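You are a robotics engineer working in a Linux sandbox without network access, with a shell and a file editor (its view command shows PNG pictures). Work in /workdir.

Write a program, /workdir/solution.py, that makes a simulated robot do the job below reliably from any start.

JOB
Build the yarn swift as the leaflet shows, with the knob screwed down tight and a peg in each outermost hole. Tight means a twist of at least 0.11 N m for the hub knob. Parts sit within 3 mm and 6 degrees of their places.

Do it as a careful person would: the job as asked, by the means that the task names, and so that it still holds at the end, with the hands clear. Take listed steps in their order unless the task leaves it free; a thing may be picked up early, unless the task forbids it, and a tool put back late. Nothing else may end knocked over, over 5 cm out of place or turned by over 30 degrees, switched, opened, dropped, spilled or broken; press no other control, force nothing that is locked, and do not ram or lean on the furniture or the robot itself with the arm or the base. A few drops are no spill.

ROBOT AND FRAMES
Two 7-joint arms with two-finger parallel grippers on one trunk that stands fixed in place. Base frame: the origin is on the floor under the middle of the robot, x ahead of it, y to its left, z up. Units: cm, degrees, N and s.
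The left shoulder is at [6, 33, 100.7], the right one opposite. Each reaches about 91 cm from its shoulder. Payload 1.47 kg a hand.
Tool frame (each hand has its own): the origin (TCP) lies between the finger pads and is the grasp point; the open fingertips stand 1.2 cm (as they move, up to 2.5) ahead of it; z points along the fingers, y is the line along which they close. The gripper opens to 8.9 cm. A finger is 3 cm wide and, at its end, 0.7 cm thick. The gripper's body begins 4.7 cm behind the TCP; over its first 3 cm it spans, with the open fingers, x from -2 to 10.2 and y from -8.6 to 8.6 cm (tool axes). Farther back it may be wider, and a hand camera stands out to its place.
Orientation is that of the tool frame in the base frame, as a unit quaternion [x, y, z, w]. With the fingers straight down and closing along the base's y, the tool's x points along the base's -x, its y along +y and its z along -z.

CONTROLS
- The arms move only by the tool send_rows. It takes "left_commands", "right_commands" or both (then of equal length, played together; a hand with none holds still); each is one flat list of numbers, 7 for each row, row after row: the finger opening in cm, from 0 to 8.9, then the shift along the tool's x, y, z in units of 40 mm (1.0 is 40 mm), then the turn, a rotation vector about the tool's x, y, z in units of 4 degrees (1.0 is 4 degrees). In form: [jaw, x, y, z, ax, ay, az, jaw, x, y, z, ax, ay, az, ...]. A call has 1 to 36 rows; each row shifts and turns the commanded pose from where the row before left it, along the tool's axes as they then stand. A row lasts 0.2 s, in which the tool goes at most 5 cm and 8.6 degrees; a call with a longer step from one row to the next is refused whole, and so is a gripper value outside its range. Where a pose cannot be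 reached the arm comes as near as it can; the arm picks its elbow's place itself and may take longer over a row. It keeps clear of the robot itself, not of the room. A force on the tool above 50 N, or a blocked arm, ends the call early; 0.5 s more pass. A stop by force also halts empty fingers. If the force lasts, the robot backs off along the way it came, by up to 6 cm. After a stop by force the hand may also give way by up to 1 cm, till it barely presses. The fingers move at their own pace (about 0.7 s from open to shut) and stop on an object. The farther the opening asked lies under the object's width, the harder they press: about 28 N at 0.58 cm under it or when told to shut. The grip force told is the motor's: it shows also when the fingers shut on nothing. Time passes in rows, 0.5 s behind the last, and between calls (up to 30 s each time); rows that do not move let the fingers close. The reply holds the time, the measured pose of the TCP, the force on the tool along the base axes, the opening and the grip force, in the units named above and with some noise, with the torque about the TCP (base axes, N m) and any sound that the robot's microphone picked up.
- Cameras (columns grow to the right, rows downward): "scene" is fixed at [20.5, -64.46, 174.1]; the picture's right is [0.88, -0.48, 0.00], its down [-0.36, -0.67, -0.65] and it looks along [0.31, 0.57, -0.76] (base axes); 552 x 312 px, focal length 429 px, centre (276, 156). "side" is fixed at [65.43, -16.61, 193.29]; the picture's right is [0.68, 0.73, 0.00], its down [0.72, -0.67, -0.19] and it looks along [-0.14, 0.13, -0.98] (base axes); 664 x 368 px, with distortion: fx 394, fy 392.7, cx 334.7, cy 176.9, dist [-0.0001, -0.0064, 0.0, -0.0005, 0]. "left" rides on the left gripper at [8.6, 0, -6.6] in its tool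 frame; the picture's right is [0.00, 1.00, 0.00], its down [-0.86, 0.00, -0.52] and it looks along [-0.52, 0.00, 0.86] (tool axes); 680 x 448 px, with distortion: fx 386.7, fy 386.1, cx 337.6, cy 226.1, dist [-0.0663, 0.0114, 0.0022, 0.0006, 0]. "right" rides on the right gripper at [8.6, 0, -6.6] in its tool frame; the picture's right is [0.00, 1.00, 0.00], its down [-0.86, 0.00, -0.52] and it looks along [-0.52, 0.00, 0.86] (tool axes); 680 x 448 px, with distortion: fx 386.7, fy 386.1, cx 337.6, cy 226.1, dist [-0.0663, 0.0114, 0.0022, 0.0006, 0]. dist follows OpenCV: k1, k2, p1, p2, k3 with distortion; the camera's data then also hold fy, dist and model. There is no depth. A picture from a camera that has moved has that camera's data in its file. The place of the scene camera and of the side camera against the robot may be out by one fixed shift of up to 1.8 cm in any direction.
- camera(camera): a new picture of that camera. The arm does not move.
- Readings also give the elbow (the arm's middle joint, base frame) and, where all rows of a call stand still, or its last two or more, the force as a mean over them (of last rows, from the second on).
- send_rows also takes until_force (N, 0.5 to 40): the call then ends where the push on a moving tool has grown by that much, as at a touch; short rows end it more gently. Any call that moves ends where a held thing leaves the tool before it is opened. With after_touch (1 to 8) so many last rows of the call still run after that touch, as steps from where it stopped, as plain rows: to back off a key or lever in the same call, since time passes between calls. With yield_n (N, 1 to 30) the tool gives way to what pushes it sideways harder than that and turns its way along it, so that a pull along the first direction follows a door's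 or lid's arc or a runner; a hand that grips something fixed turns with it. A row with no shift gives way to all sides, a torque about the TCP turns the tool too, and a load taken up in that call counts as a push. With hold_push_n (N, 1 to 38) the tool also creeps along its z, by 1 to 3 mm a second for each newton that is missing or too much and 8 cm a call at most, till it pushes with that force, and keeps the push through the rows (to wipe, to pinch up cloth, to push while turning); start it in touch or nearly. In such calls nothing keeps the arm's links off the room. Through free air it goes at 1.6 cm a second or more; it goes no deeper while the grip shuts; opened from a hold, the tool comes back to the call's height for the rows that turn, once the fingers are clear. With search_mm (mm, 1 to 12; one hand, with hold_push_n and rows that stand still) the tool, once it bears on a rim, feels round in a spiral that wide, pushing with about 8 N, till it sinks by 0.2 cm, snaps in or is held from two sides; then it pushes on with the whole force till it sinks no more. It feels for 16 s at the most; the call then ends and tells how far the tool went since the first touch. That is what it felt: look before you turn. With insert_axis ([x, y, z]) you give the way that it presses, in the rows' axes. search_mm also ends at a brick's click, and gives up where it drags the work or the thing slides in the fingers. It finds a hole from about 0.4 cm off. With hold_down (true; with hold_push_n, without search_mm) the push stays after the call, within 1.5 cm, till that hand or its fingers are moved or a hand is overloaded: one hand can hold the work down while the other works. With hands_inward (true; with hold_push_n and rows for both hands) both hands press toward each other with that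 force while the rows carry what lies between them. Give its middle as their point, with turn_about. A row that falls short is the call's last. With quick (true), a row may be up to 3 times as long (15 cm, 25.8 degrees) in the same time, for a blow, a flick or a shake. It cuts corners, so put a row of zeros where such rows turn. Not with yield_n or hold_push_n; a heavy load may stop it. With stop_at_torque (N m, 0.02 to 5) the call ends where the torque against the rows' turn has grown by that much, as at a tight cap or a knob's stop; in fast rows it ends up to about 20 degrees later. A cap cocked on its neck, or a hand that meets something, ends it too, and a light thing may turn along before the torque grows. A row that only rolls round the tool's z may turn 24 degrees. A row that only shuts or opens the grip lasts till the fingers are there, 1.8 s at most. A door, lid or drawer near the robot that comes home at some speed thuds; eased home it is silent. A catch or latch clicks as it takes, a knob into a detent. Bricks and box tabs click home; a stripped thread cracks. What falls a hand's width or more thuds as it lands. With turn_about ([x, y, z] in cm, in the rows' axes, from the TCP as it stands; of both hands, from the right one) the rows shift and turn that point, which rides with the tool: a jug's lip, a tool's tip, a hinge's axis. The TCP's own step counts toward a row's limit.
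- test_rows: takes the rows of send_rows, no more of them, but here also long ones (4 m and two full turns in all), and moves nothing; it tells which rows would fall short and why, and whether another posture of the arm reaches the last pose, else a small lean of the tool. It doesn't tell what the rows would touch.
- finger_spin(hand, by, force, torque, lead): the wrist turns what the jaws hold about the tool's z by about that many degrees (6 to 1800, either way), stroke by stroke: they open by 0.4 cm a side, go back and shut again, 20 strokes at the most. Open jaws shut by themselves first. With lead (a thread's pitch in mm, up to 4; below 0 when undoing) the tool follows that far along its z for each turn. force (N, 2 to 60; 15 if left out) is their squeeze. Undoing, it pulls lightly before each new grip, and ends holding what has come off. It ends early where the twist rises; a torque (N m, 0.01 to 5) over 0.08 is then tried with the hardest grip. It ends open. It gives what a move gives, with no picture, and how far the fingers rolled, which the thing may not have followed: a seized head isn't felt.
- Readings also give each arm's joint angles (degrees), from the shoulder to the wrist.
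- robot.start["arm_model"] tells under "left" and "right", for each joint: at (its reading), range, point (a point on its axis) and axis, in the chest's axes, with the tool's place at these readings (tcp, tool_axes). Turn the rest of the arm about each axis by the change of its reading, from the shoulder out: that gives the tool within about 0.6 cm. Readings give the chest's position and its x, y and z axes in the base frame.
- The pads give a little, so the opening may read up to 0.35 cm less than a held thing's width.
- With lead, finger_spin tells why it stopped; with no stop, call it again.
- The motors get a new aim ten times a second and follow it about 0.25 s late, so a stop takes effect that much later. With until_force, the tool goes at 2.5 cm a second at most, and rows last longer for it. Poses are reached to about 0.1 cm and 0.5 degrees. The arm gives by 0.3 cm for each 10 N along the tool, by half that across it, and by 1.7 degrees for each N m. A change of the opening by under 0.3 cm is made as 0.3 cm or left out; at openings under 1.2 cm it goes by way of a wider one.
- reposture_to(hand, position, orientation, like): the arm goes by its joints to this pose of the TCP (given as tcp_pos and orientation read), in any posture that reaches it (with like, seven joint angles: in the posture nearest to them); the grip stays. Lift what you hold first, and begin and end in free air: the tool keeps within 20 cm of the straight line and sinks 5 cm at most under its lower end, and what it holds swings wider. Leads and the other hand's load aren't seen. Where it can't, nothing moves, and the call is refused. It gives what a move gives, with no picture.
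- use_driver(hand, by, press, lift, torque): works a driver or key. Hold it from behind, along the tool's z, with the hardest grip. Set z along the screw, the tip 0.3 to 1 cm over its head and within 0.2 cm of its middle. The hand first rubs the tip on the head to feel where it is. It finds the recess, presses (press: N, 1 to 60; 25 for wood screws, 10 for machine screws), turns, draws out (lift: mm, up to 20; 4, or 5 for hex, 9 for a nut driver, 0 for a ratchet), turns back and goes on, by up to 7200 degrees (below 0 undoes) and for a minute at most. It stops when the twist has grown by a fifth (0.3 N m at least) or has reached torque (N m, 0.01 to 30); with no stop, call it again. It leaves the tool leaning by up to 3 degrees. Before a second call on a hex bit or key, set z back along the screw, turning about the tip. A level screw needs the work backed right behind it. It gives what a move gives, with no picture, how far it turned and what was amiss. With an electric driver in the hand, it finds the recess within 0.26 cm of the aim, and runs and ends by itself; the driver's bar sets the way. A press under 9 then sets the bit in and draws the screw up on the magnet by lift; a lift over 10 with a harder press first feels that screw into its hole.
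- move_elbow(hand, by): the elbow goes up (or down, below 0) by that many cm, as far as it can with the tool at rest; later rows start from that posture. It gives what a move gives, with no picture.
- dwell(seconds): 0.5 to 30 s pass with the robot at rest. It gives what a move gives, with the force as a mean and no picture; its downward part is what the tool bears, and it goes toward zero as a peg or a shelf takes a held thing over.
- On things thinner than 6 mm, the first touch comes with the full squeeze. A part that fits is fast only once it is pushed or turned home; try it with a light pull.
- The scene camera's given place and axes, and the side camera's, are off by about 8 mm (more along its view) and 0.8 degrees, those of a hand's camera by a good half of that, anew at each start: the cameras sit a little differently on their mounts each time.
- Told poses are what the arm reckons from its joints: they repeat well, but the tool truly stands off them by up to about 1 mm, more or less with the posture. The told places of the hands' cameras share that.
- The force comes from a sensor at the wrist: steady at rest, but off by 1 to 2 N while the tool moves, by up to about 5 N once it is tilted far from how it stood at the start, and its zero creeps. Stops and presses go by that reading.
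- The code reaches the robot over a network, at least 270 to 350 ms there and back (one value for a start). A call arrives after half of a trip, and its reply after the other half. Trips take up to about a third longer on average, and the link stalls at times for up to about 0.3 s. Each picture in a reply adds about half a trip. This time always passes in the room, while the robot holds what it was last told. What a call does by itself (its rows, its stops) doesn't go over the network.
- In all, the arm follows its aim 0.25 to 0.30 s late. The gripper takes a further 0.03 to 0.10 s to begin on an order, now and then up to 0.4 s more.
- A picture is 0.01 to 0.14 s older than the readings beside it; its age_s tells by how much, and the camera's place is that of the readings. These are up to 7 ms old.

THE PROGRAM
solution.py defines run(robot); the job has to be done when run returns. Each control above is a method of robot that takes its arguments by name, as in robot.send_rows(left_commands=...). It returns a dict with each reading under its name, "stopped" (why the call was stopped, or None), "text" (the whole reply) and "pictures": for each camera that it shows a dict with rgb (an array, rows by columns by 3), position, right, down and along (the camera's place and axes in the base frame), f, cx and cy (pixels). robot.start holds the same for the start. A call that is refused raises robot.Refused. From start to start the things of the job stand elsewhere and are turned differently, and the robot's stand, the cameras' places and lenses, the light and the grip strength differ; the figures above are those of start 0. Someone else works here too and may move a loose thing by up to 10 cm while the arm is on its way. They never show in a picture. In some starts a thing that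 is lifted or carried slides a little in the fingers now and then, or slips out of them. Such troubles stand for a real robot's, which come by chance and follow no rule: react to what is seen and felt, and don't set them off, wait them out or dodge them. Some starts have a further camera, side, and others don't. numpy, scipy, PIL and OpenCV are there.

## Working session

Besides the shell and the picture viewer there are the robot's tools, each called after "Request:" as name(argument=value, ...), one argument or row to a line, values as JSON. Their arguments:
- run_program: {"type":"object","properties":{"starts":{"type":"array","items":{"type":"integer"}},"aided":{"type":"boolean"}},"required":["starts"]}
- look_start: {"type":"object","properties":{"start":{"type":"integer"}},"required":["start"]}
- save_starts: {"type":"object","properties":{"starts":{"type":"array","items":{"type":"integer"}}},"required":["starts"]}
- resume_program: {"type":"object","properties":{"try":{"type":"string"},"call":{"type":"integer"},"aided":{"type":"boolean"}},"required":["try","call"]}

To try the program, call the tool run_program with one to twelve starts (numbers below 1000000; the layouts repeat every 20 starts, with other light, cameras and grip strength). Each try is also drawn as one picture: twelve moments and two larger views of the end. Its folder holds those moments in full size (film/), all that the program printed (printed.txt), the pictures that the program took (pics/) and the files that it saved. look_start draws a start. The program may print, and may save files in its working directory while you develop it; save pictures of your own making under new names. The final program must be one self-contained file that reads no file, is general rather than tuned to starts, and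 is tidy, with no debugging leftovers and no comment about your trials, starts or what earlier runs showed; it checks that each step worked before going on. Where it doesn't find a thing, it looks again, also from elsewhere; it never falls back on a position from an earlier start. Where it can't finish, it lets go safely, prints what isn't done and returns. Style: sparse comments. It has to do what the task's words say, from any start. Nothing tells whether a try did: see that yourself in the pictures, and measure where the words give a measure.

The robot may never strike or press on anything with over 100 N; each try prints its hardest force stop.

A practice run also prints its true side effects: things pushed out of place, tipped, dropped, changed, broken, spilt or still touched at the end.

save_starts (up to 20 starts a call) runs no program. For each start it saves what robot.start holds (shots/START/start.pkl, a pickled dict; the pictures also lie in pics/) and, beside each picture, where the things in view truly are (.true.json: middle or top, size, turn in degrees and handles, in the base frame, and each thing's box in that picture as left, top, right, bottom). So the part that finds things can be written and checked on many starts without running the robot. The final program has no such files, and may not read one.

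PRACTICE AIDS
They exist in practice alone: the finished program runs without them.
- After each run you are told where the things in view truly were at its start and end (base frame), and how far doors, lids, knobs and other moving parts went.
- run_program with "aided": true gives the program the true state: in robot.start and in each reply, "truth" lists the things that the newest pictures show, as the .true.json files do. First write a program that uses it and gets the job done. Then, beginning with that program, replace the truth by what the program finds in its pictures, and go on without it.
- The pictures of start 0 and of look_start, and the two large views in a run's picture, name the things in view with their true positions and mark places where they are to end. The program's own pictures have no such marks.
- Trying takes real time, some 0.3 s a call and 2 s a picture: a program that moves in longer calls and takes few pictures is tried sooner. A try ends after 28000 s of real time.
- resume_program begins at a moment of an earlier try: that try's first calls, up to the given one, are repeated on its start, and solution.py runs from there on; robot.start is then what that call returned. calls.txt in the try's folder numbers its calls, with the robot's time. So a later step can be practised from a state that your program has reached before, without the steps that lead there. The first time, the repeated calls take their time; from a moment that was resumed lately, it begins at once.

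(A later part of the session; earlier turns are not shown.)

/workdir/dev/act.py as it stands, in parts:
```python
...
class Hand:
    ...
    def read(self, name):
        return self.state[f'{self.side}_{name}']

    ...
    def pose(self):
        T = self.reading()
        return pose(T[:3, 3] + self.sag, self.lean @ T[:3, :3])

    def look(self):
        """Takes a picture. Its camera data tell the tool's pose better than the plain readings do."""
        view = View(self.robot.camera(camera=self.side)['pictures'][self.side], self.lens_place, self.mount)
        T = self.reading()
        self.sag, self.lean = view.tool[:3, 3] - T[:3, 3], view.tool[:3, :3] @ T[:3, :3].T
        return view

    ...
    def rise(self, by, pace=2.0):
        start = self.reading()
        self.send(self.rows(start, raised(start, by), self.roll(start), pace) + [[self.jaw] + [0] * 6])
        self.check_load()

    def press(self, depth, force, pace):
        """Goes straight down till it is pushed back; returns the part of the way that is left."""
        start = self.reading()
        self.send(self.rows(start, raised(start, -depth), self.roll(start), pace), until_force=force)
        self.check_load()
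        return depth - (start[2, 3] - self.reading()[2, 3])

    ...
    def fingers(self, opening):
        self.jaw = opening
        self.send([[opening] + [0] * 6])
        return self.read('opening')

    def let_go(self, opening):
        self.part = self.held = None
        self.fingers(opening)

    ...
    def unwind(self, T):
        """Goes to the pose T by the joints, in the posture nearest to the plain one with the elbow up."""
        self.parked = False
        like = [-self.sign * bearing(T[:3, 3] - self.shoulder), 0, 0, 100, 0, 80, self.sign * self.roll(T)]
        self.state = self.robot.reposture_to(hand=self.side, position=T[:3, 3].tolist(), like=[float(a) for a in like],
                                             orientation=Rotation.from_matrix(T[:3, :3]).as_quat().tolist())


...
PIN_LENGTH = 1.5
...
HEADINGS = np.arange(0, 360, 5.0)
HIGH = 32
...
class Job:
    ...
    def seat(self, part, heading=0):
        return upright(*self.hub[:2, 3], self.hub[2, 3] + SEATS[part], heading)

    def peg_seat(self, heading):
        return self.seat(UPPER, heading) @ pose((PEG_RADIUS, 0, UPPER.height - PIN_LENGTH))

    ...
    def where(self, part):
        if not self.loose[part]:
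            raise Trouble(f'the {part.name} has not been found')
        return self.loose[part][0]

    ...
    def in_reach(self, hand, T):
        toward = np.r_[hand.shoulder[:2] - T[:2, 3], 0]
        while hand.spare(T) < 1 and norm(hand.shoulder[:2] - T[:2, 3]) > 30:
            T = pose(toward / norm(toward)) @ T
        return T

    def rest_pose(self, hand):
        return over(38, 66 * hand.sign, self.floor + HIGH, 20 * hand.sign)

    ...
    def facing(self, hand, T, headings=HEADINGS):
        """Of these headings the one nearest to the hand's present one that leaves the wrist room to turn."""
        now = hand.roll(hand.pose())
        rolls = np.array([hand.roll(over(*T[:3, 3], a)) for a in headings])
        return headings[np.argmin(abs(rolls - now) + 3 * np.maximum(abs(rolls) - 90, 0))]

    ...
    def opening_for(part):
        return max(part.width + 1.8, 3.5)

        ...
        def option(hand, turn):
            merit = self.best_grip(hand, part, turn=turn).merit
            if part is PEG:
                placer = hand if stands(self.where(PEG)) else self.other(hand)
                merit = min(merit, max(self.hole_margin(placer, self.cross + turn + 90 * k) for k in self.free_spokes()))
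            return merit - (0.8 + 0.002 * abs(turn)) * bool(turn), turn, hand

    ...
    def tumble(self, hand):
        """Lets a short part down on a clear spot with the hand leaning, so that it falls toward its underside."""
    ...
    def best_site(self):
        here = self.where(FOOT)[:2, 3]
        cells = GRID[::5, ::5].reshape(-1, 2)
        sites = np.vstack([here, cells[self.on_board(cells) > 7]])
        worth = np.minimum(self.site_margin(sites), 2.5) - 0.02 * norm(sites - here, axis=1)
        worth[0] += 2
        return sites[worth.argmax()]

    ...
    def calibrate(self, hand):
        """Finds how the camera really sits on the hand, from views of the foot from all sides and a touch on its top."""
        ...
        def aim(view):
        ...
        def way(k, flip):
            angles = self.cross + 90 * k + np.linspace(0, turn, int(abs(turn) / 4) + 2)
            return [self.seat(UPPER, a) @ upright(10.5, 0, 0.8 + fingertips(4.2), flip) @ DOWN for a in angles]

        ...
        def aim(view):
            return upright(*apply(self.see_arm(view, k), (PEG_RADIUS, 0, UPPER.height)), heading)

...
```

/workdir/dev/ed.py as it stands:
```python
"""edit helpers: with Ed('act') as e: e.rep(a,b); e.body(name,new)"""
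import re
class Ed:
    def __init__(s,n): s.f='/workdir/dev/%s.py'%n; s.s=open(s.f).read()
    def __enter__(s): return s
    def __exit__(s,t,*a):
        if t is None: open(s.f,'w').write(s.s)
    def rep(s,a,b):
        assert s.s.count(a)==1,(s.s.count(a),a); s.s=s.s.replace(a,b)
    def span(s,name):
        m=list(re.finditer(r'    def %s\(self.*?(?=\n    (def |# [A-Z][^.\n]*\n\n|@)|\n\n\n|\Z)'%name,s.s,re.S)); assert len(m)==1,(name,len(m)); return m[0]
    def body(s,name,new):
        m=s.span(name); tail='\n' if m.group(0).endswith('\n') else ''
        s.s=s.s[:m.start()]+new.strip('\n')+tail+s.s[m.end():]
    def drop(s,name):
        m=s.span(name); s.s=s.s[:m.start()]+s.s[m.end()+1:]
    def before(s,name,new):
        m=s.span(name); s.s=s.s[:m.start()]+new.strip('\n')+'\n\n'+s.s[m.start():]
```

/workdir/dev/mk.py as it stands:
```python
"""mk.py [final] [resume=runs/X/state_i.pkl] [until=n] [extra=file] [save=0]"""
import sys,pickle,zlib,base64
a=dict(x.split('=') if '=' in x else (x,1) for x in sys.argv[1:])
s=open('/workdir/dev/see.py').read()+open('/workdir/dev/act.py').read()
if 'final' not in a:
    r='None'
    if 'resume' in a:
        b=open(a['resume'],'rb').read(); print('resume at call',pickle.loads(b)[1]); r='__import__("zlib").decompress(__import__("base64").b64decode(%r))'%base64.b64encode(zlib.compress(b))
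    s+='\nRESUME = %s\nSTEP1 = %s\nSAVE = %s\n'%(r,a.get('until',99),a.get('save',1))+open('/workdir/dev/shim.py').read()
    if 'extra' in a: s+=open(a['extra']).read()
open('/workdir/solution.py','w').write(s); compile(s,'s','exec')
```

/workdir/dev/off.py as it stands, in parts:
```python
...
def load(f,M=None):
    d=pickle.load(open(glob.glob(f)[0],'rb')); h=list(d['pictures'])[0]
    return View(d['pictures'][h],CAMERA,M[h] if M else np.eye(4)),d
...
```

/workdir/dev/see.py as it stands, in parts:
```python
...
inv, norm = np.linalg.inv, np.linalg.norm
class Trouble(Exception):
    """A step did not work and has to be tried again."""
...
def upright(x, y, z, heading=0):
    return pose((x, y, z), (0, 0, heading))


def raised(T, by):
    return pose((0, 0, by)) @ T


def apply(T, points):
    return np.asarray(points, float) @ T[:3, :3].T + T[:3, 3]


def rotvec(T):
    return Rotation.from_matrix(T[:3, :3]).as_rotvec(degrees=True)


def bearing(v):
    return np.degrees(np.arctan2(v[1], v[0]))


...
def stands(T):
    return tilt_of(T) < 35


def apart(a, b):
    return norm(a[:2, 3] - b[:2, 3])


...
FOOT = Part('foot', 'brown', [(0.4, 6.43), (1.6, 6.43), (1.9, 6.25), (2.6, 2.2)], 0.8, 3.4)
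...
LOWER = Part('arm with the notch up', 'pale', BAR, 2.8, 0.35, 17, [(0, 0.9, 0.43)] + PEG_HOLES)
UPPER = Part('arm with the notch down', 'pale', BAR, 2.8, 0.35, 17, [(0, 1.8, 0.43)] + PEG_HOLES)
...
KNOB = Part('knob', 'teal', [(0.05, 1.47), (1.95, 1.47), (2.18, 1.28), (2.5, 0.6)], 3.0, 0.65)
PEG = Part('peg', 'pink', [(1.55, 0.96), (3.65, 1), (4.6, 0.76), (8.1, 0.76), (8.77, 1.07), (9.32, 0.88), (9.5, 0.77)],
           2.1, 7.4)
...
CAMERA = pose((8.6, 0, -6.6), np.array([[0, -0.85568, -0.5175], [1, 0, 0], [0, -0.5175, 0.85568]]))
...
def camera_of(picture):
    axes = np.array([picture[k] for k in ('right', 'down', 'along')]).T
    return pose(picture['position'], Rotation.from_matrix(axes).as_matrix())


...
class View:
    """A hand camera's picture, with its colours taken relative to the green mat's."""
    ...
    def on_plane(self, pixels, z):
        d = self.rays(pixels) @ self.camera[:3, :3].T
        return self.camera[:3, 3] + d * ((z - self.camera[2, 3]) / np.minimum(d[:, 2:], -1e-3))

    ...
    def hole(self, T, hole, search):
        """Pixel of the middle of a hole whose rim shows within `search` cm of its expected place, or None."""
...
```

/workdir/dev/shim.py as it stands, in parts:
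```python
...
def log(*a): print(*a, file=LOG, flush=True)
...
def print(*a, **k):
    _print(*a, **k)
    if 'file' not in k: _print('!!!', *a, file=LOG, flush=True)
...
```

```bash
cd /workdir && cp dev/act.py old/act_v2.py && cp dev/see.py old/see_v2.py && python - <<'E'
import sys; sys.path.insert(0,'dev')
from ed import Ed
with Ed('see') as e:
    e.rep("from collections import namedtuple\n","from collections import namedtuple\nfrom contextlib import suppress\n")
    e.rep('''    """A step did not work and has to be tried again."""
''','''    """A step did not work and has to be tried again."""


class OutOfReach(Trouble):
    """The arm came only near a pose."""
''')
with Ed('act') as e:
    e.rep('''        if stopped or norm(miss[:3, 3]) > 1 or norm(rotvec(miss)) > 4:
            raise Trouble(f"the {self.side} hand fell short of its pose ({self.state['stopped'] or 'out of reach'})")
''','''        if stopped:
            raise Trouble(self.state['stopped'])
        if norm(miss[:3, 3]) > 1 or norm(rotvec(miss)) > 4:
            raise OutOfReach(f'the {self.side} hand fell short of its pose')
''')
    e.before('unwind','''
    def wound_up(self):
        return max(abs(angle) for angle in self.read('joint angles')[:6:2]) > 150
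''')
    e.body('park','''
    def park(self, hand):
        if not hand.parked:
            hand.rise(max(4, self.floor + HIGH + 3 - hand.pose()[2, 3]), pace=4)
            hand.unwind(self.rest_pose(hand))
            hand.parked = True
''')
    e.rep('''    def travel(self, hand, target):
        """Up, across and down, with the fingers and what they hold clear of all that lies on the way."""
        if hand.pose()[:3, 2] @ target[:3, 2] < 0.6:
            hand.rise(max(0.5, self.floor + HIGH - hand.pose()[2, 3]), pace=3)
            hand.unwind(raised(target, max(0, self.floor + HIGH - target[2, 3])))
        start,''','''    def hop(self, hand, target):
        """Up, across and down, with the fingers and what they hold clear of all that lies on the way."""
        start,''')
    e.before('go','''
    def travel(self, hand, target):
        """Hops to a pose; goes high and by the joints if the tool has far to swing or the arm nears its stops."""
        if hand.pose()[:3, 2] @ target[:3, 2] > 0.6:
            with suppress(OutOfReach):
                self.hop(hand, target)
                if not hand.wound_up():
                    return
        hand.rise(max(0.5, self.floor + HIGH - hand.pose()[2, 3]), pace=3)
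        hand.unwind(self.in_reach(hand, raised(target, max(0, self.floor + HIGH - target[2, 3]))))
        self.hop(hand, target)
''')
    e.body('withdraw','''
    def withdraw(self):
        """Sets down what is held and brings both hands up and aside."""
        for hand in sorted(self.hands, key=lambda hand: bool(hand.part)):
            if hand.part:
                self.put_back(hand)
            elif not hand.parked:
                hand.fingers(min(hand.read('opening') + 1.2, 8.9))
            self.park(hand)
''')
    e.body('put_back','''
    def put_back(self, hand):
        """Sets the held part down where it was taken from."""
        part, place = hand.part, hand.source
        if part is PEG and stands(place):
            return self.rack_peg(hand)
        self.travel(hand, raised(place, 2.5) @ inv(hand.held))
        hand.press(2.7, 3, 0.15)
        hand.let_go(self.opening_for(part))
        self.loose[part].insert(0, place)
        hand.rise(6)

    def rack_peg(self, hand):
        """Puts the held peg into the hole that was emptied last or, failing that, lays it on the mat."""
        if self.rack is not None:
            mouth = raised(self.rack, PIN_LENGTH)
            with suppress(Trouble, self.robot.Refused):
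                self.travel(hand, raised(mouth, 1.6) @ inv(hand.held))
                view = hand.look()
                pixel = view.hole(mouth, (0, 0, 0.5), 0.6)
                if pixel is not None:
                    mouth[:3, 3] = view.on_plane([pixel], mouth[2, 3])[0]
                    self.insert_peg(hand, lambda view: mouth)
                    self.loose[PEG].insert(0, self.rack)
        if hand.part:
            self.tumble(hand)
''')
    e.rep('''        if self.rack is not None:
            taker.source = upright(*self.rack[:3, 3], self.facing(taker, self.rack))
''','')
    e.rep('"""Lets a short part down on a clear spot with the hand leaning, so that it falls toward its underside."""',
          '"""Lets a part down on a clear spot with the hand leaning; a short one then falls onto its underside."""')
    e.rep('''        self.travel(hand, upright(*self.peg_seat(radial)[:3, 3] + (0, 0, PIN_LENGTH + 2), heading) @ inv(hand.held))
        for _ in range(4):
''','''        self.travel(hand, upright(*self.peg_seat(radial)[:3, 3] + (0, 0, PIN_LENGTH + 2), heading) @ inv(hand.held))
        self.insert_peg(hand, aim)
        self.pegged.add(k)

    def insert_peg(self, hand, aim):
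        """Lowers the held peg into the hole whose mouth aim(view) gives; lets go only once it is seen to be in."""
        for _ in range(4):
''')
    e.rep('''                hand.rise(5, pace=1.5)
                self.pegged.add(k)
''','''                hand.rise(5, pace=1.5)
''')
    e.rep('''            self.calibrate(hand)
        self.hub =''','''            self.calibrate(hand)
        if norm(self.best_site() - self.where(FOOT)[:2, 3]) > 1.5:
            raise Trouble('there is no room to build where the foot stands now')
        self.hub =''')
    e.body('cross_headings','''
    def cross_headings(self):
        """Headings for the first arm that keep both arms off the knob and the pegs, and the first off the second."""
        def room(heading):
            first, second = (apply(self.seat(LOWER, heading + a), LOWER.cloud) for a in (0, 90))
            both = np.vstack([first, second])
            return min([6] + [bonus + norm(arms[:, None, :2] - apply(T, part.cloud)[:, :2], axis=2).min()
                              for arms, part, bonus in ((both, KNOB, 0), (both, PEG, 2), (first, UPPER, 0))
                              for T in self.loose[part]])

        rooms = np.array([room(a) for a in HEADINGS])
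        return HEADINGS[rooms > rooms.max() - 0.5]
''')
    e.rep('''            options += [option(hand, turn) for hand, turn in product(self.hands, range(-180, 181, 15))]
''','''            options += [option(hand, turn) for hand, turn in product(self.hands, range(-180, 181, 15)) if self.may_swing(turn)]
''')
    e.before('swing','''
    def may_swing(self, turn):
        """Whether the cross can turn so far without meeting a peg that stands in a rack."""
        near = [bearing((T - self.hub)[:, 3]) for T in self.loose[PEG] if stands(T) and apart(T, self.hub) < 19]
        return all(np.sign(turn) * (angle - self.cross) % (90 if UPPER in self.built else 180) > abs(turn) + 12 for angle in near)
''')
E
diff old/act_v2.py dev/act.py | head -220; awk 'length>130' dev/act.py dev/see.py
```

```text
108,109c108,111
<         if stopped or norm(miss[:3, 3]) > 1 or norm(rotvec(miss)) > 4:
<             raise Trouble(f"the {self.side} hand fell short of its pose ({self.state['stopped'] or 'out of reach'})")
---
>         if stopped:
>             raise Trouble(self.state['stopped'])
>         if norm(miss[:3, 3]) > 1 or norm(rotvec(miss)) > 4:
>             raise OutOfReach(f'the {self.side} hand fell short of its pose')
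143a146,148
>     def wound_up(self):
>         return max(abs(angle) for angle in self.read('joint angles')[:6:2]) > 150
> 
287c292,293
<             self.travel(hand, self.rest_pose(hand))
---
>             hand.rise(max(4, self.floor + HIGH + 3 - hand.pose()[2, 3]), pace=4)
>             hand.unwind(self.rest_pose(hand))
290c296
<     def travel(self, hand, target):
---
>     def hop(self, hand, target):
292,294d297
<         if hand.pose()[:3, 2] @ target[:3, 2] < 0.6:
<             hand.rise(max(0.5, self.floor + HIGH - hand.pose()[2, 3]), pace=3)
<             hand.unwind(raised(target, max(0, self.floor + HIGH - target[2, 3])))
306a310,320
>     def travel(self, hand, target):
>         """Hops to a pose; goes high and by the joints if the tool has far to swing or the arm nears its stops."""
>         if hand.pose()[:3, 2] @ target[:3, 2] > 0.6:
>             with suppress(OutOfReach):
>                 self.hop(hand, target)
>                 if not hand.wound_up():
>                     return
>         hand.rise(max(0.5, self.floor + HIGH - hand.pose()[2, 3]), pace=3)
>         hand.unwind(self.in_reach(hand, raised(target, max(0, self.floor + HIGH - target[2, 3]))))
>         self.hop(hand, target)
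> 
315,316d328
<             if hand.parked:
<                 continue
319c331
<             else:
---
>             elif not hand.parked:
321,323c333
<             hand.rise(max(6, self.floor + HIGH + 3 - hand.pose()[2, 3]), pace=4)
<             hand.unwind(self.rest_pose(hand))
<             hand.parked = True
---
>             self.park(hand)
377c387
<             options += [option(hand, turn) for hand, turn in product(self.hands, range(-180, 181, 15))]
---
>             options += [option(hand, turn) for hand, turn in product(self.hands, range(-180, 181, 15)) if self.may_swing(turn)]
473a484,485
>         if part is PEG and stands(place):
>             return self.rack_peg(hand)
475,476c487
<         if hand.press(2.7, 3, 0.15) > 1 and part is PEG and stands(place):
<             hand.feel_way_down(4)
---
>         hand.press(2.7, 3, 0.15)
480a492,506
>     def rack_peg(self, hand):
>         """Puts the held peg into the hole that was emptied last or, failing that, lays it on the mat."""
>         if self.rack is not None:
>             mouth = raised(self.rack, PIN_LENGTH)
>             with suppress(Trouble, self.robot.Refused):
>                 self.travel(hand, raised(mouth, 1.6) @ inv(hand.held))
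>                 view = hand.look()
>                 pixel = view.hole(mouth, (0, 0, 0.5), 0.6)
>                 if pixel is not None:
>                     mouth[:3, 3] = view.on_plane([pixel], mouth[2, 3])[0]
>                     self.insert_peg(hand, lambda view: mouth)
>                     self.loose[PEG].insert(0, self.rack)
>         if hand.part:
>             self.tumble(hand)
> 
492,493d517
<         if self.rack is not None:
<             taker.source = upright(*self.rack[:3, 3], self.facing(taker, self.rack))
497c521
<         """Lets a short part down on a clear spot with the hand leaning, so that it falls toward its underside."""
---
>         """Lets a part down on a clear spot with the hand leaning; a short one then falls onto its underside."""
559a584,585
>         if norm(self.best_site() - self.where(FOOT)[:2, 3]) > 1.5:
>             raise Trouble('there is no room to build where the foot stands now')
680c706
<         """Headings for the first arm that keep both arms off the knob and the first off the second."""
---
>         """Headings for the first arm that keep both arms off the knob and the pegs, and the first off the second."""
683,685c709,712
<             pairs = [(np.vstack([first, second]), apply(T, KNOB.cloud)) for T in self.loose[KNOB]]
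<             pairs += [(first, apply(T, UPPER.cloud)) for T in self.loose[UPPER]]
<             return min([6] + [norm(a[:, None, :2] - b[:, :2], axis=2).min() for a, b in pairs])
---
>             both = np.vstack([first, second])
>             return min([6] + [bonus + norm(arms[:, None, :2] - apply(T, part.cloud)[:, :2], axis=2).min()
>                               for arms, part, bonus in ((both, KNOB, 0), (both, PEG, 2), (first, UPPER, 0))
>                               for T in self.loose[part]])
756a784,788
>     def may_swing(self, turn):
>         """Whether the cross can turn so far without meeting a peg that stands in a rack."""
>         near = [bearing((T - self.hub)[:, 3]) for T in self.loose[PEG] if stands(T) and apart(T, self.hub) < 19]
>         return all(np.sign(turn) * (angle - self.cross) % (90 if UPPER in self.built else 180) > abs(turn) + 12 for angle in near)
> 
790a823,827
>         self.insert_peg(hand, aim)
>         self.pegged.add(k)
> 
>     def insert_peg(self, hand, aim):
>         """Lowers the held peg into the hole whose mouth aim(view) gives; lets go only once it is seen to be in."""
798d834
<                 self.pegged.add(k)
```

```bash
cd /workdir && python - <<'E'
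import sys; sys.path.insert(0,'dev')
from ed import Ed
with Ed('act') as e:
    e.body('park','''
    def park(self, hand):
        if not hand.parked:
            hand.rise(max(4, self.floor + HIGH + 3 - hand.pose()[2, 3]), pace=4)
            try:
                hand.unwind(self.rest_pose(hand))
            except self.robot.Refused:
                self.hop(hand, self.rest_pose(hand))
            hand.parked = True
''')
E
cat > /tmp/x1.py <<'E'

_park = Job.park
FIRST = [1]
def park(self, hand):
    if FIRST and not hand.parked and hand.side == 'right':
        FIRST.pop(); self.hop(hand, self.rest_pose(hand)); hand.parked = True
    _park(self, hand)
Job.park = park
PLAN = ['rack', 'mat', 'rack']
MODE = [None]
_ins = Job.insert_peg
def insert_peg(self, hand, aim):
    if traceback.extract_stack()[-2].name == 'fit_peg' and PLAN:
        MODE[0] = PLAN.pop(0); log('    FORCED', MODE[0]); raise Trouble('forced ' + MODE[0])
    return _ins(self, hand, aim)
Job.insert_peg = insert_peg
_hole = View.hole
def hole(self, T, h, s):
    r = _hole(self, T, h, s)
    if traceback.extract_stack()[-2].name == 'rack_peg':
        log('    rack hole', r)
        if MODE[0] == 'mat': return None
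    return r
View.hole = hole
E
python dev/mk.py resume=runs/029_start36/state_9.pkl extra=/tmp/x1.py
```

```text
resume at call 386
```

Request:
resume_program(
  try="029_start36",
  call=386,
  aided=true,
)

```text
start 36: the program ran to its end; ended at 1428 s after 200 calls; force stops 0; side effects: none; picture: runs/030_start36/film.png
truly, at the start (base frame, cm): swift foot middle [52.2, 14.3, 79.5], turned -133.0 degrees; hub spacer middle [39.9, -30.8, 76.4], turned -120.0 degrees; slip washer middle [41.3, -21.6, 76.3], turned 89.0 degrees; swift arm middle [52.0, 36.3, 76.2], turned 179.0 degrees; swift arm middle [52.1, 44.3, 76.2], turned 179.0 degrees; skein peg middle [50.9, -13.7, 80.1], turned 89.0 degrees; skein peg middle [58.9, -13.8, 80.1], turned 89.0 degrees; skein peg middle [50.8, -21.7, 80.1], turned 89.0 degrees; skein peg middle [58.8, -21.8, 80.1], turned 89.0 degrees; hub knob middle [60.8, -8.1, 76.5], turned -117.0 degrees; swift project board middle [51.2, 11.3, 75.4], turned -91.0 degrees
truly, at the end (base frame, cm): swift foot middle [40.9, -0.3, 79.5], turned -141.0 degrees; hub spacer middle [40.9, -0.4, 79.0], turned -89.0 degrees; slip washer middle [41.0, -0.2, 80.3], turned 46.0 degrees; swift arm middle [41.0, -0.3, 81.4], turned 7.0 degrees; swift arm middle [41.0, -0.3, 81.4], turned -85.0 degrees; skein peg middle [25.6, -2.2, 85.5], turned -38.0 degrees; skein peg middle [42.5, -15.8, 85.5], turned -106.0 degrees; skein peg middle [56.4, 1.5, 85.5], turned 36.0 degrees; skein peg middle [59.4, 30.7, 76.3], turned -101.0 degrees; hub knob middle [40.9, -0.3, 83.7], turned -97.0 degrees
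Trying to put in peg 4: it found no way there; nothing moved
Trying to put in peg 4: forced rack
Trying to put in peg 4: forced mat
Trying to put in peg 4: the peg slipped out of the fingers
Trying to put in peg 4: forced rack
Trying to put in peg 4: it found no way there; nothing moved
Trying to put in peg 4: it found no way there; nothing moved
Not done: put in peg 4
calls 583 clock 1427 real 481
```

```bash
cd /workdir && sed -E 's/ +/ /g; s/\[ /[/g; s/F \[[^]]*\]//; s/send_r //' runs/030_start36/log.txt | grep -v "see_hub\|in_hand\|refit\|in survey\|^ foot\|^ spacer\|^ washer\|^ arm\|^ knob\|see_arm\|any_way\|leaning" | cut -c1-150 | awk 'NR<=110'
```

```text
=== step 9 put in peg 4 at call 387
 SWING -90
 #388 1005s r n=16 [38.21, -66.06, 107.34]  open 8.83 j [63, -57, -66, 99, -52, 105, 14] 
 #389 1010s l n=20 [30.42, -0.62, 86.69]  open 4.19 j [-4, -4, 57, 137, 4, 45, 54] 
 #390 1014s l n=16 [30.43, -0.64, 83.61]  open 4.19 j [-3, 3, 57, 139, -5, 39, 60] 
 #391 1020s l n=23 [40.62, 10.34, 83.7]  open 4.19 j [-6, 2, 39, 139, -2, 40, -52] 
 #392 1022s l n=4 [40.61, 10.29, 87.69]  open 4.19 j [-6, -4, 39, 136, 4, 47, -57] 
 #393 1024s l n=9 [40.48, 3.75, 111.36]  open 8.9 j [-2, -22, 25, 120, 39, 69, -73] 
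#394 look l in overview [40.48 3.69 111.34] hd -84.7 tilt 31.0
 overview hub [40.9 -0.39 75.26] hd 0.0 tilt 0.0 cross -264.9 {1, 2, 3}
 #395 1027s l n=3 [40.45, 3.78, 115.32]  open 8.9 j [-2, -22, 24, 114, 38, 74, -70] 
 #396 1030s repost l n=0 [38.17, 65.91, 107.29]  open 8.9 j [-43, -4, -2, 104, 0, 80, -26] 
 #397 1033s r n=13 [58.99, -21.87, 90.29]  open 3.87 j [130, -59, -92, 101, -60, 83, 9] 
#398 look r in hover [58.99 -21.77 90.27] hd 39.9 tilt 0.2
 #399 1035s r n=2 [58.83, -21.78, 90.36]  open 3.87 j [129, -59, -92, 102, -60, 82, 9] 
#400 look r in hover [58.78 -21.67 90.35] hd 39.8 tilt 0.3
 #401 1037s r n=2 [58.73, -21.84, 88.71]  open 3.87 j [129, -60, -93, 103, -61, 81, 10] 
 #402 1040s r n=12 [58.75, -21.85, 85.35]  open 3.87 j [130, -62, -96, 105, -64, 78, 10] 
 #403 1042s r n=1 [58.77, -21.86, 85.37]  open 2.08 j [130, -62, -96, 105, -64, 78, 10] 
 #404 1044s r n=5 [58.71, -21.89, 88.42]  open 2.08 j [129, -60, -94, 104, -61, 80, 9] 
#405 look r in pick [58.7 -21.77 88.43] hd 40.3 tilt 0.1
 HELD peg [0.05 0.08 5.23] tilt 0
 #406 1049s r n=18 [41.23, 11.64, 94.35]  open 2.05 j [175, -59, -91, 91, -58, 88, 77] 
 #407 1050s r n=6 [41.39, 11.51, 95.38]  open 2.05 j [175, -55, -93, 90, -55, 87, 76] 
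!!! Trying to put in peg 4: it found no way there; nothing moved
 #408 1054s r n=17 [58.75, -21.93, 88.49]  open 2.05 j [129, -68, -88, 103, -68, 88, 12] 
#409 look r in rack_peg [58.72 -21.79 88.5 ] hd 39.9 tilt 0.0
 HELD peg [0.03 -0.09 5.2 ] tilt 3
 rack hole [342.94 180.12]
#410 look r in align [58.73 -21.8 88.51] hd 39.9 tilt 0.0
 HELD peg [0.03 -0.1 5.21] tilt 3
 #411 1057s r n=2 [58.78, -21.8, 87.66]  open 2.05 j [130, -68, -88, 104, -70, 86, 13] 
#412 look r in align [58.73 -21.64 87.65] hd 40.0 tilt 2.3
 HELD peg [0.03 -0.12 5.15] tilt 0
 #413 1059s r n=2 [58.8, -21.88, 87.67]  open 2.05 j [130, -68, -89, 104, -70, 87, 13] 
#414 look r in align [58.76 -21.74 87.66] hd 40.0 tilt 2.3
 HELD peg [0.01 -0.14 5.16] tilt 1
 #415 1067s r n=28 [58.82, -21.95, 85.41]  open 2.05 j [130, -70, -90, 105, -73, 85, 14] 
#416 look r in insert_peg [58.77 -21.82 85.41] hd 40.0 tilt 2.3
 HELD peg [0.05 -0.06 5.21] tilt 1
 #417 1069s r n=1 [58.82, -21.95, 85.43]  open 3.33 j [130, -70, -90, 105, -73, 85, 14] 
 #418 1071s r n=5 [58.85, -21.93, 90.45]  open 3.33 j [130, -66, -86, 102, -68, 89, 12] 
 #419 1073s r n=6 [58.82, -22.04, 110.25]  open 3.33 j [139, -51, -78, 75, -56, 108, 4] 
 #420 1078s repost r n=0 [37.98, -66.03, 107.27]  open 3.33 j [-43, -4, -3, 104, 0, 80, -26] 
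 #421 1082s l n=15 [40.64, 3.81, 111.15]  open 8.9 j [-3, -22, 26, 120, 40, 69, -74] 
#422 look l in overview [40.62 3.72 111.13] hd -84.6 tilt 31.0
 overview hub [40.88 -0.4 75.26] hd 0.0 tilt 0.0 cross -264.9 {1, 2, 3}
 #423 1084s l n=2 [40.53, 3.65, 111.28]  open 8.9 j [-3, -22, 26, 120, 40, 69, -74] 
#424 look l in overview [40.52 3.58 111.26] hd -85.1 tilt 31.0
 overview hub [40.87 -0.38 75.26] hd 0.0 tilt 0.0 cross -264.9 {1, 2, 3}
 #425 1089s l n=12 [50.5, 38.87, 111.28]  open 8.9 j [-36, -28, 22, 126, 19, 55, -22] 
 #427 1092s l n=7 [50.59, 14.85, 111.45]  open 8.9 j [-35, -30, 49, 119, 19, 56, 8] 
 #429 1094s l n=3 [50.56, 14.86, 115.42]  open 8.9 j [-35, -29, 48, 112, 17, 63, 9] 
 #430 1096s repost l n=0 [37.81, 66.08, 107.29]  open 8.9 j [-53, -4, 6, 104, 0, 80, -26] 
 #431 1101s r n=17 [50.69, 2.73, 111.31]  open 3.33 j [-64, -11, 102, 97, -6, 60, 43] 
 #433 1104s r n=6 [50.68, -17.33, 111.34]  open 3.33 j [-82, 40, 128, 118, -52, 74, 56] 
board [51.61 10.84 75.28] hd 0.0 tilt 0.0
 peg ['[58.8 -21.74 75.56] hd -0.0 tilt 0.0']
 #435 1108s r n=7 [58.85, -21.82, 90.43]  open 3.9 j [-49, 45, 78, 103, -46, 72, 47] 
#436 look r in hover [58.84 -21.68 90.45] hd -5.1 tilt 0.0
 #437 1110s r n=2 [58.84, -21.76, 90.27]  open 3.9 j [-49, 45, 77, 103, -46, 72, 47] 
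#438 look r in hover [58.79 -21.69 90.27] hd -5.1 tilt 0.0
 #439 1112s r n=2 [58.84, -21.87, 88.85]  open 3.9 j [-48, 46, 76, 104, -47, 70, 48] 
 #440 1115s r n=12 [58.89, -21.87, 85.21]  open 3.9 j [-46, 47, 72, 106, -50, 66, 49] 
 #441 1116s r n=1 [58.89, -21.88, 85.22]  open 2.08 j [-46, 47, 72, 106, -50, 66, 49] 
 #442 1118s r n=5 [58.83, -21.89, 88.25]  open 2.08 j [-48, 46, 75, 105, -48, 69, 48] 
#443 look r in pick [58.84 -21.82 88.24] hd -5.1 tilt 0.0
 HELD peg [-0.04 0.09 5.04] tilt 0
 #444 1123s r n=18 [39.38, 14.88, 94.07]  open 2.08 j [5, 45, 71, 89, -43, 78, 75] 
 FORCED rack
!!! Trying to put in peg 4: forced rack
 #445 1128s r n=18 [58.71, -21.95, 88.25]  open 2.08 j [-48, 46, 76, 105, -48, 69, 48] 
#446 look r in rack_peg [58.73 -21.87 88.25] hd -5.2 tilt 0.4
 HELD peg [-0.02 0.07 5.05] tilt 0
 rack hole [342.76 181.87]
#447 look r in align [58.74 -21.87 88.26] hd -5.2 tilt 0.4
 HELD peg [-0.03 0.07 5.06] tilt 0
 #448 1131s r n=2 [58.89, -21.9, 87.53]  open 2.08 j [-48, 46, 74, 105, -48, 68, 48] 
#449 look r in align [58.87 -21.75 87.57] hd -5.2 tilt 0.4
 HELD peg [-0.06 0.1 5.07] tilt 0
 #450 1133s r n=2 [58.93, -21.85, 87.58]  open 2.08 j [-47, 46, 74, 105, -48, 69, 48] 
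#451 look r in align [58.9 -21.75 87.6 ] hd -4.7 tilt 0.0
 HELD peg [0.01 0.14 5.1 ] tilt 0
 #452 1140s r n=29 [58.89, -21.86, 85.25]  open 2.08 j [-46, 47, 72, 106, -50, 66, 48] 
#453 look r in insert_peg [58.9 -21.75 85.25] hd -4.7 tilt 0.0
 HELD peg [0.01 0.04 5.05] tilt 0
 #454 1143s r n=1 [58.9, -21.86, 85.27]  open 3.33 j [-46, 47, 72, 106, -50, 66, 48] 
 #455 1145s r n=5 [58.92, -21.91, 90.29]  open 3.33 j [-48, 44, 77, 103, -46, 71, 46] 
 #456 1147s r n=6 [58.98, -21.82, 110.32]  open 3.33 j [-41, 36, 83, 75, -36, 98, 39] 
 #457 1150s repost r n=0 [38.06, -66.0, 107.29]  open 3.33 j [-53, -4, 7, 104, 0, 80, -26] 
 #458 1155s r n=16 [36.82, -0.92, 111.23]  open 8.9 j [-29, -59, 54, 123, 40, 68, 11] 
#459 look r in overview [36.81 -0.82 111.27] hd 4.8 tilt 31.1
 overview hub [40.97 -0.27 75.29] hd 0.0 tilt 0.0 cross -264.9 {1, 2, 3}
 #460 1157s r n=2 [37.04, -0.69, 111.23]  open 8.9 j [-29, -59, 55, 122, 40, 68, 11] 
#461 look r in overview [37.02 -0.61 111.27] hd 5.1 tilt 31.1
 overview hub [40.96 -0.27 75.28] hd 0.0 tilt 0.0 cross -264.9 {1, 2, 3}
 #462 1160s r n=3 [37.02, -0.7, 115.3]  open 8.9 j [-31, -57, 52, 116, 37, 73, 11] 
 #463 1162s repost r n=0 [37.86, -66.2, 107.17]  open 8.9 j [-48, -4, 2, 104, 0, 80, -26] 
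 #464 1164s l n=7 [55.79, 47.83, 111.27]  open 8.9 j [-38, -11, 17, 113, 15, 54, -27] 
 #466 1168s l n=7 [55.47, 23.91, 111.29]  open 8.9 j [-32, -19, 38, 117, 10, 52, 3] 
 #468 1170s l n=3 [55.42, 23.97, 115.23]  open 8.9 j [-34, -19, 38, 111, 10, 59, 2] 
 #469 1172s repost l n=0 [37.84, 66.14, 107.2]  open 8.9 j [-51, -4, 5, 104, 0, 80, -26] 
 #470 1176s r n=19 [55.73, 12.04, 111.01]  open 8.9 j [16, 36, 55, 63, -52, 82, 64] 
 #472 1180s r n=6 [55.59, -8.23, 111.31]  open 8.9 j [-42, -9, 69, 105, -5, 55, 30] 
board [51.61 10.84 75.28] hd 0.0 tilt 0.0
 peg ['[58.82 -21.87 75.24] hd -0.0 tilt 0.0']
 #474 1184s r n=7 [58.8, -22.02, 90.1]  open 3.87 j [-37, 27, 56, 106, -26, 61, 44] 
#475 look r in hover [58.76 -21.93 90.09] hd -15.0 tilt 0.0
 #476 1186s r n=2 [58.88, -21.9, 90.34]  open 3.87 j [-36, 27, 56, 105, -26, 61, 44] 
#477 look r in hover [58.86 -21.8 90.33] hd -15.0 tilt 0.0
```

```bash
cd /workdir && sed -E 's/ +/ /g; s/\[ /[/g; s/F \[[^]]*\]//; s/send_r //' runs/030_start36/log.txt | grep -v "see_hub\|in_hand\|refit\|in survey\|in overview\|^ foot\|^ spacer\|^ washer\|^ arm\|^ knob\|see_arm\|any_way\|leaning" | cut -c1-150 | awk '/^ #478 /{on=1} on'
```

```text
 #478 1188s r n=2 [58.87, -21.81, 88.76]  open 3.87 j [-35, 28, 55, 106, -27, 60, 45] 
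 #479 1191s r n=12 [58.91, -21.78, 85.31]  open 3.87 j [-33, 31, 52, 108, -30, 55, 47] 
 #480 1192s r n=1 [58.91, -21.77, 85.34]  open 2.05 j [-33, 31, 52, 108, -30, 55, 47] 
 #481 1194s r n=5 [58.86, -21.74, 88.38]  open 2.05 j [-34, 28, 53, 106, -26, 59, 45] 
#482 look r in pick [58.82 -21.68 88.32] hd -15.0 tilt 0.0
 HELD peg [0.02 0.11 5.12] tilt 1
 #483 1200s r n=18 [39.58, 15.03, 94.05]  open 2.05 j [11, 37, 59, 89, -32, 72, 69] 
 FORCED mat
!!! Trying to put in peg 4: forced mat
 #484 1204s r n=18 [58.86, -21.9, 88.59]  open 2.05 j [-35, 28, 54, 106, -26, 59, 44] 
#485 look r in rack_peg [58.85 -21.81 88.59] hd -14.9 tilt 0.3
 HELD peg [-0.01 0.12 5.19] tilt 0
 rack hole [343.33 181.14]
 #486 1207s r n=8 [58.93, -21.88, 107.32]  open 2.05 j [-36, 22, 60, 83, -18, 86, 39] 
 #487 1210s repost r n=0 [61.03, -26.08, 107.29]  open 2.05 j [5, -10, 0, 143, -9, -12, 8] 
 #488 1214s r n=12 [61.03, -26.02, 81.25]  open 2.05 j [0, 37, 9, 142, 3, -59, -6] 
 #489 1219s r n=34 [60.89, -26.02, 78.49]  open 2.05 j [0, 43, 8, 140, 2, -62, -6] STOP stopped in row 21 (right hand): FORCE; the co
 #490 1220s r n=1 [60.89, -26.02, 78.51]  open 3.87 j [0, 43, 8, 140, 2, -62, -6] 
 #491 1222s r n=5 [60.95, -26.04, 84.49]  open 3.87 j [0, 30, 9, 144, 3, -55, -5] 
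 #492 1225s r n=8 [60.92, -26.05, 110.37]  open 3.87 j [6, -14, -1, 140, -8, -7, 8] 
 #493 1227s repost r n=0 [37.97, -65.95, 107.31]  open 3.87 j [-37, -4, -8, 104, -1, 80, -25] 
 #494 1231s l n=15 [40.55, 3.6, 111.08]  open 8.9 j [-10, -23, 31, 120, 42, 71, -75] 
 overview hub [40.9 -0.37 75.26] hd 0.0 tilt 0.0 cross -264.9 {1, 2, 3}
 #496 1233s l n=2 [40.57, 3.7, 111.28]  open 8.9 j [-10, -24, 31, 120, 42, 71, -76] 
 overview hub [40.87 -0.43 75.26] hd 0.0 tilt 0.0 cross -264.9 {1, 2, 3}
 #498 1238s l n=12 [44.48, 29.93, 111.32]  open 8.9 j [-38, -46, 30, 134, 29, 64, -19] 
 #500 1240s l n=7 [44.71, 5.89, 111.37]  open 8.9 j [-42, -47, 58, 116, 34, 67, 9] 
 #502 1242s l n=3 [44.68, 5.96, 115.4]  open 8.9 j [-42, -44, 56, 109, 31, 72, 10] 
 #503 1245s repost l n=0 [37.94, 66.16, 107.19]  open 8.9 j [-45, -4, -1, 104, 0, 80, -26] 
 #504 1250s r n=15 [44.68, -6.28, 111.24]  open 3.87 j [-20, -30, 49, 119, 11, 59, 26] 
 #506 1253s r n=6 [44.62, -26.21, 111.25]  open 3.87 j [-15, -40, 20, 134, 13, 58, -1] 
board [51.61 10.84 75.28] hd 0.0 tilt 0.0
 peg ['[70.5 -25.18 75.94] hd 3.3 tilt 89.5']
 #508 1260s r n=11 [68.06, -25.61, 83.0]  open 3.87 j [-12, 41, 26, 86, -20, 58, 11] 
#509 look r in hover [68.07 -25.49 83.02] hd 6.6 tilt 0.1
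 #510 1263s r n=8 [67.77, -25.22, 82.89]  open 3.87 j [-11, 40, 24, 86, -19, 57, 11] 
#511 look r in hover [67.75 -25.14 82.92] hd 6.6 tilt 0.1
 #512 1265s r n=2 [67.57, -25.22, 81.49]  open 3.87 j [-13, 42, 26, 88, -21, 56, 12] 
 #513 1268s r n=12 [67.6, -25.28, 77.85]  open 3.87 j [-12, 45, 24, 88, -22, 52, 13] 
 #514 1270s r n=1 [67.57, -25.26, 77.83]  open 1.95 j [-12, 45, 24, 88, -22, 52, 13] 
!!! ODD STOP stopped in row 6 (right hand): the held thing left the tool; the commanded pose is now the measured one
!!! SOUND ['heard: thud']
 #515 1272s r n=11 [67.56, -25.28, 94.1]  open 0.0 j [-12, 34, 27, 79, -15, 71, 9] STOP stopped in row 6 (right hand): the held thing
!!! Trying to put in peg 4: the peg slipped out of the fingers
 #516 1273s r n=1 [67.58, -25.27, 94.09]  open 1.22 j [-12, 34, 27, 79, -15, 71, 9] 
 #517 1275s r n=6 [67.59, -25.31, 110.26]  open 1.22 j [-3, 41, 25, 38, -16, 103, 6] 
 #518 1278s repost r n=0 [38.17, -65.92, 107.26]  open 1.22 j [-43, -4, -2, 104, 0, 80, -26] 
 #519 1283s r n=16 [37.05, -1.02, 111.61]  open 8.83 j [-24, -53, 54, 123, 33, 64, 16] 
 overview hub [40.95 -0.27 75.27] hd 0.0 tilt 0.0 cross -264.9 {1, 2, 3}
 #521 1285s r n=2 [37.04, -0.76, 111.35]  open 8.83 j [-24, -53, 54, 123, 32, 64, 16] 
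 overview hub [40.95 -0.26 75.28] hd 0.0 tilt 0.0 cross -264.9 {1, 2, 3}
 #523 1288s r n=3 [36.96, -0.65, 115.28]  open 8.83 j [-25, -51, 52, 116, 30, 69, 16] 
 #524 1290s repost r n=0 [37.87, -66.08, 107.19]  open 8.83 j [-48, -4, 1, 104, 0, 80, -26] 
 #525 1293s l n=10 [56.65, 33.65, 111.36]  open 8.9 j [-25, -16, 22, 117, 8, 51, -7] 
 #527 1296s l n=7 [56.47, 9.87, 111.36]  open 8.9 j [-21, -4, 48, 105, -10, 55, 32] 
 #529 1298s l n=3 [56.45, 9.93, 115.33]  open 8.9 j [-21, -4, 48, 98, -10, 62, 31] 
 #530 1301s repost l n=0 [38.19, 65.91, 107.26]  open 8.9 j [-49, -4, 3, 104, 0, 80, -26] 
 #531 1306s r n=16 [56.66, -2.11, 111.12]  open 8.83 j [-16, 11, 58, 94, -29, 63, 49] 
 #533 1310s r n=6 [56.66, -22.21, 111.24]  open 8.83 j [-30, -16, 39, 115, 7, 52, 7] 
board [51.61 10.84 75.28] hd 0.0 tilt 0.0
 peg ['[60.17 -26.14 77.48] hd 3.5 tilt 86.8']
 #535 1320s r n=25 [62.65, -25.92, 84.04]  open 3.9 j [-28, 35, 42, 100, -28, 56, -161] 
#536 look r in hover [62.54 -25.84 84.03] hd -173.6 tilt 0.4
 #537 1328s r n=36 [62.78, -25.99, 83.3]  open 3.9 j [14, 28, -8, 102, 5, 50, 104] 
 #538 1331s r n=10 [62.88, -26.03, 83.12]  open 3.9 j [25, 30, -21, 102, 14, 50, 170] 
#539 look r in hover [62.79 -25.93 83.1 ] hd -172.1 tilt 0.4
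 #540 1333s r n=2 [62.97, -25.93, 81.51]  open 3.9 j [25, 32, -20, 102, 14, 49, 170] 
 #541 1337s r n=12 [63.01, -25.94, 78.02]  open 3.9 j [24, 35, -19, 102, 16, 45, 168] 
 #542 1338s r n=1 [62.99, -25.96, 78.01]  open 1.95 j [24, 35, -19, 102, 16, 45, 168] 
 #543 1341s r n=11 [63.0, -25.9, 107.37]  open 1.95 j [25, 22, -24, 72, 9, 87, 174] 
 #544 1345s repost r n=0 [44.03, -19.95, 107.24]  open 1.95 j [19, -15, 0, 115, 0, 80, 19] 
 #545 1346s r n=2 [44.03, -19.96, 107.8]  open 1.95 j [19, -15, 0, 114, 0, 80, 19] 
 #546 1350s repost r n=0 [37.68, -1.63, 107.22]  open 1.95 j [61, -31, -36, 154, 106, 50, 39] 
 #547 1351s r n=2 [37.81, -1.74, 106.92]  open 1.95 j [61, -30, -36, 154, 106, 49, 39] 
 #548 1356s l n=20 [37.94, -0.04, 119.49]  open 3.9 j [-4, 3, 52, 77, -2, 101, -23] 
#549 look l in hover [38.03 -0.03 119.31] hd -70.3 tilt 0.5
 #550 1359s l n=2 [38.05, 0.66, 119.26]  open 3.9 j [-8, -2, 49, 81, 5, 98, -28] 
#551 look l in hover [38.04 0.6 119.17] hd -70.3 tilt 4.4
 #552 1361s l n=2 [38.27, 0.55, 117.66]  open 3.9 j [-8, -4, 48, 86, 7, 94, -30] 
 #553 1364s l n=12 [38.28, 0.5, 114.12]  open 3.9 j [-8, -7, 47, 94, 9, 88, -32] 
 #554 1366s l n=1 [38.28, 0.52, 114.13]  open 2.05 j [-8, -7, 47, 94, 9, 88, -32] 
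 #555 1367s r n=1 [37.83, -1.79, 106.94]  open 4.54 j [61, -30, -36, 154, 106, 50, 39] 
 #556 1369s r n=5 [35.6, -13.61, 107.11]  open 4.54 j [42, -49, -44, 164, 74, 55, 55] 
 #557 1370s r n=3 [35.57, -13.59, 111.14]  open 4.54 j [40, -52, -38, 161, 74, 55, 63] 
 #558 1373s repost r n=0 [37.95, -66.06, 107.29]  open 4.54 j [-42, -4, -4, 104, 0, 80, -26] 
 #559 1375s l n=5 [38.2, 0.53, 117.22]  open 2.05 j [-8, -5, 48, 87, 7, 94, -30] 
#560 look l in pick [38.21 0.49 117.16] hd -70.4 tilt 4.7
 HELD peg [-0.14 0.01 5.07] tilt 4
 #561 1379s l n=13 [39.41, 15.23, 94.16]  open 2.05 j [-25, -25, 49, 137, 20, 62, 16] 
 FORCED rack
!!! Trying to put in peg 4: forced rack
 #562 1383s l n=18 [55.97, -16.0, 93.64]  open 2.05 j [38, 67, 41, 21, -38, 96, 39] 
 #563 1384s l n=6 [55.79, -15.9, 94.44]  open 2.05 j [37, 66, 41, 21, -38, 97, 40] 
 #564 1386s repost l n=0 [48.38, -10.97, 107.32]  open 2.05 j [45, 31, 1, 58, -1, 92, 31] 
 #565 1388s l n=10 [53.88, -16.63, 97.11]  open 2.05 j [46, 59, 1, 27, -1, 94, 31] 
 #566 1390s l n=5 [53.64, -16.45, 97.96]  open 2.05 j [46, 58, 1, 26, -1, 96, 31] 
!!! Trying to put in peg 4: it found no way there; nothing moved
 #567 1391s l n=6 [53.78, -16.53, 97.52]  open 2.05 j [46, 60, 1, 24, -1, 96, 31] 
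 #568 1392s l n=5 [53.77, -16.52, 97.78]  open 2.05 j [46, 60, 1, 24, -1, 96, 31] 
 #569 1394s repost l n=0 [48.35, -10.97, 107.28]  open 2.05 j [46, 31, 0, 58, 0, 92, 31] 
 #570 1396s l n=10 [54.05, -16.88, 96.78]  open 2.05 j [46, 63, 0, 19, -1, 97, 31] 
 #571 1397s l n=5 [53.92, -16.78, 97.15]  open 2.05 j [46, 61, 1, 22, -1, 96, 31] 
!!! Trying to put in peg 4: it found no way there; nothing moved
 #572 1399s l n=5 [54.12, -16.83, 96.85]  open 2.05 j [46, 62, 1, 22, -1, 96, 31] 
 #573 1400s l n=5 [53.98, -16.74, 97.09]  open 2.05 j [46, 63, 0, 18, 0, 98, 31] 
 #574 1402s repost l n=0 [48.33, -10.92, 107.28]  open 2.05 j [46, 31, 1, 58, 0, 92, 31] 
 #575 1404s l n=10 [53.85, -16.62, 97.14]  open 2.05 j [46, 60, 1, 24, -1, 96, 31] 
 #576 1405s l n=5 [53.85, -16.49, 97.85]  open 2.05 j [46, 60, 1, 23, -1, 96, 31] 
 #577 1410s repost l n=0 [54.95, 31.05, 107.28]  open 2.08 j [2, -24, 0, 155, 0, -11, 0] 
 #578 1413s l n=12 [55.06, 30.94, 81.34]  open 2.08 j [2, 34, 0, 154, 0, -68, 0] 
 #579 1418s l n=34 [54.99, 30.97, 78.58]  open 2.05 j [2, 41, 0, 151, 0, -72, 0] STOP stopped in row 21 (left hand): FORCE; the com
 #580 1419s l n=1 [54.98, 30.97, 78.6]  open 3.87 j [2, 41, 0, 151, 0, -72, 0] 
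 #581 1421s l n=5 [54.96, 30.95, 84.56]  open 3.87 j [2, 26, 0, 156, 0, -62, 0] 
 #582 1424s l n=8 [55.03, 30.99, 110.41]  open 3.87 j [2, -27, 1, 152, 1, -5, 0] 
 #583 1427s repost l n=0 [38.1, 65.91, 107.35]  open 3.87 j [-42, -4, -4, 104, 0, 80, -26] 
!!! Not done: put in peg 4
!!! calls 583 clock 1427 real 481
```

```bash
cd /workdir && cat > /tmp/sp.py <<'E'
import sys; sys.path.insert(0,'/workdir/dev')
from off import *
out=[]
for f in sorted(glob.glob('/workdir/runs/0[23]*/v_*.pkl')):
    d=pickle.load(open(f,'rb'))
    T=camera_of(d['pic'])@inv(d.get('lens_place',CAMERA))
    sh=np.array([6,33 if d['side']=='left' else -33,100.7])
    o=T[:3,3]-sh; fl=o-24.7*T[:3,2]; ac=fl-(fl@T[:3,2])*T[:3,2]
    out.append((round(63-norm(fl-7.6*ac/norm(ac)),1),round(norm(o[:2])-24,1),f[-26:],d['where']))
print(len(out)); print(*sorted(out)[:8],sep='\n'); print(*sorted(out,key=lambda x:x[1])[:5],sep='\n')
for p in ((55.97,-16.0,93.64),(53.88,-16.63,97.11),(54.12,-16.83,96.85)):
    o=np.array(p)-(6,33,100.7); fl=o+(0,0,24.7); print(63-np.hypot(norm(fl[:2])-7.6,fl[2]))
E
python /tmp/sp.py
```

```text
2091
(np.float64(1.2), np.float64(35.7), 'uns/029_start24/v_0040.pkl', 'calibrate')
(np.float64(1.2), np.float64(35.8), 'runs/026_start4/v_0040.pkl', 'calibrate')
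(np.float64(1.3), np.float64(35.4), 'uns/029_start37/v_0056.pkl', 'calibrate')
(np.float64(1.3), np.float64(44.2), 'uns/029_start24/v_0157.pkl', 'survey')
(np.float64(1.4), np.float64(35.4), 'uns/029_start34/v_0059.pkl', 'calibrate')
(np.float64(1.4), np.float64(35.4), 'uns/029_start35/v_0040.pkl', 'calibrate')
(np.float64(1.4), np.float64(44.1), 'runs/026_start4/v_0306.pkl', 'survey')
(np.float64(1.5), np.float64(35.4), 'runs/021_start1/v_0040.pkl', 'calibrate')
(np.float64(40.0), np.float64(2.5), 'uns/021_start11/v_0018.pkl', 'hover')
(np.float64(39.7), np.float64(2.6), 'uns/021_start11/v_0020.pkl', 'hover')
(np.float64(41.5), np.float64(2.7), 'uns/021_start11/v_0022.pkl', 'touch_foot')
(np.float64(31.4), np.float64(4.3), 'uns/021_start11/v_0144.pkl', 'survey')
(np.float64(31.8), np.float64(4.3), 'uns/021_start11/v_0278.pkl', 'survey')
-1.8316864448617594
-1.8907921192982258
-2.1008181348584003
```

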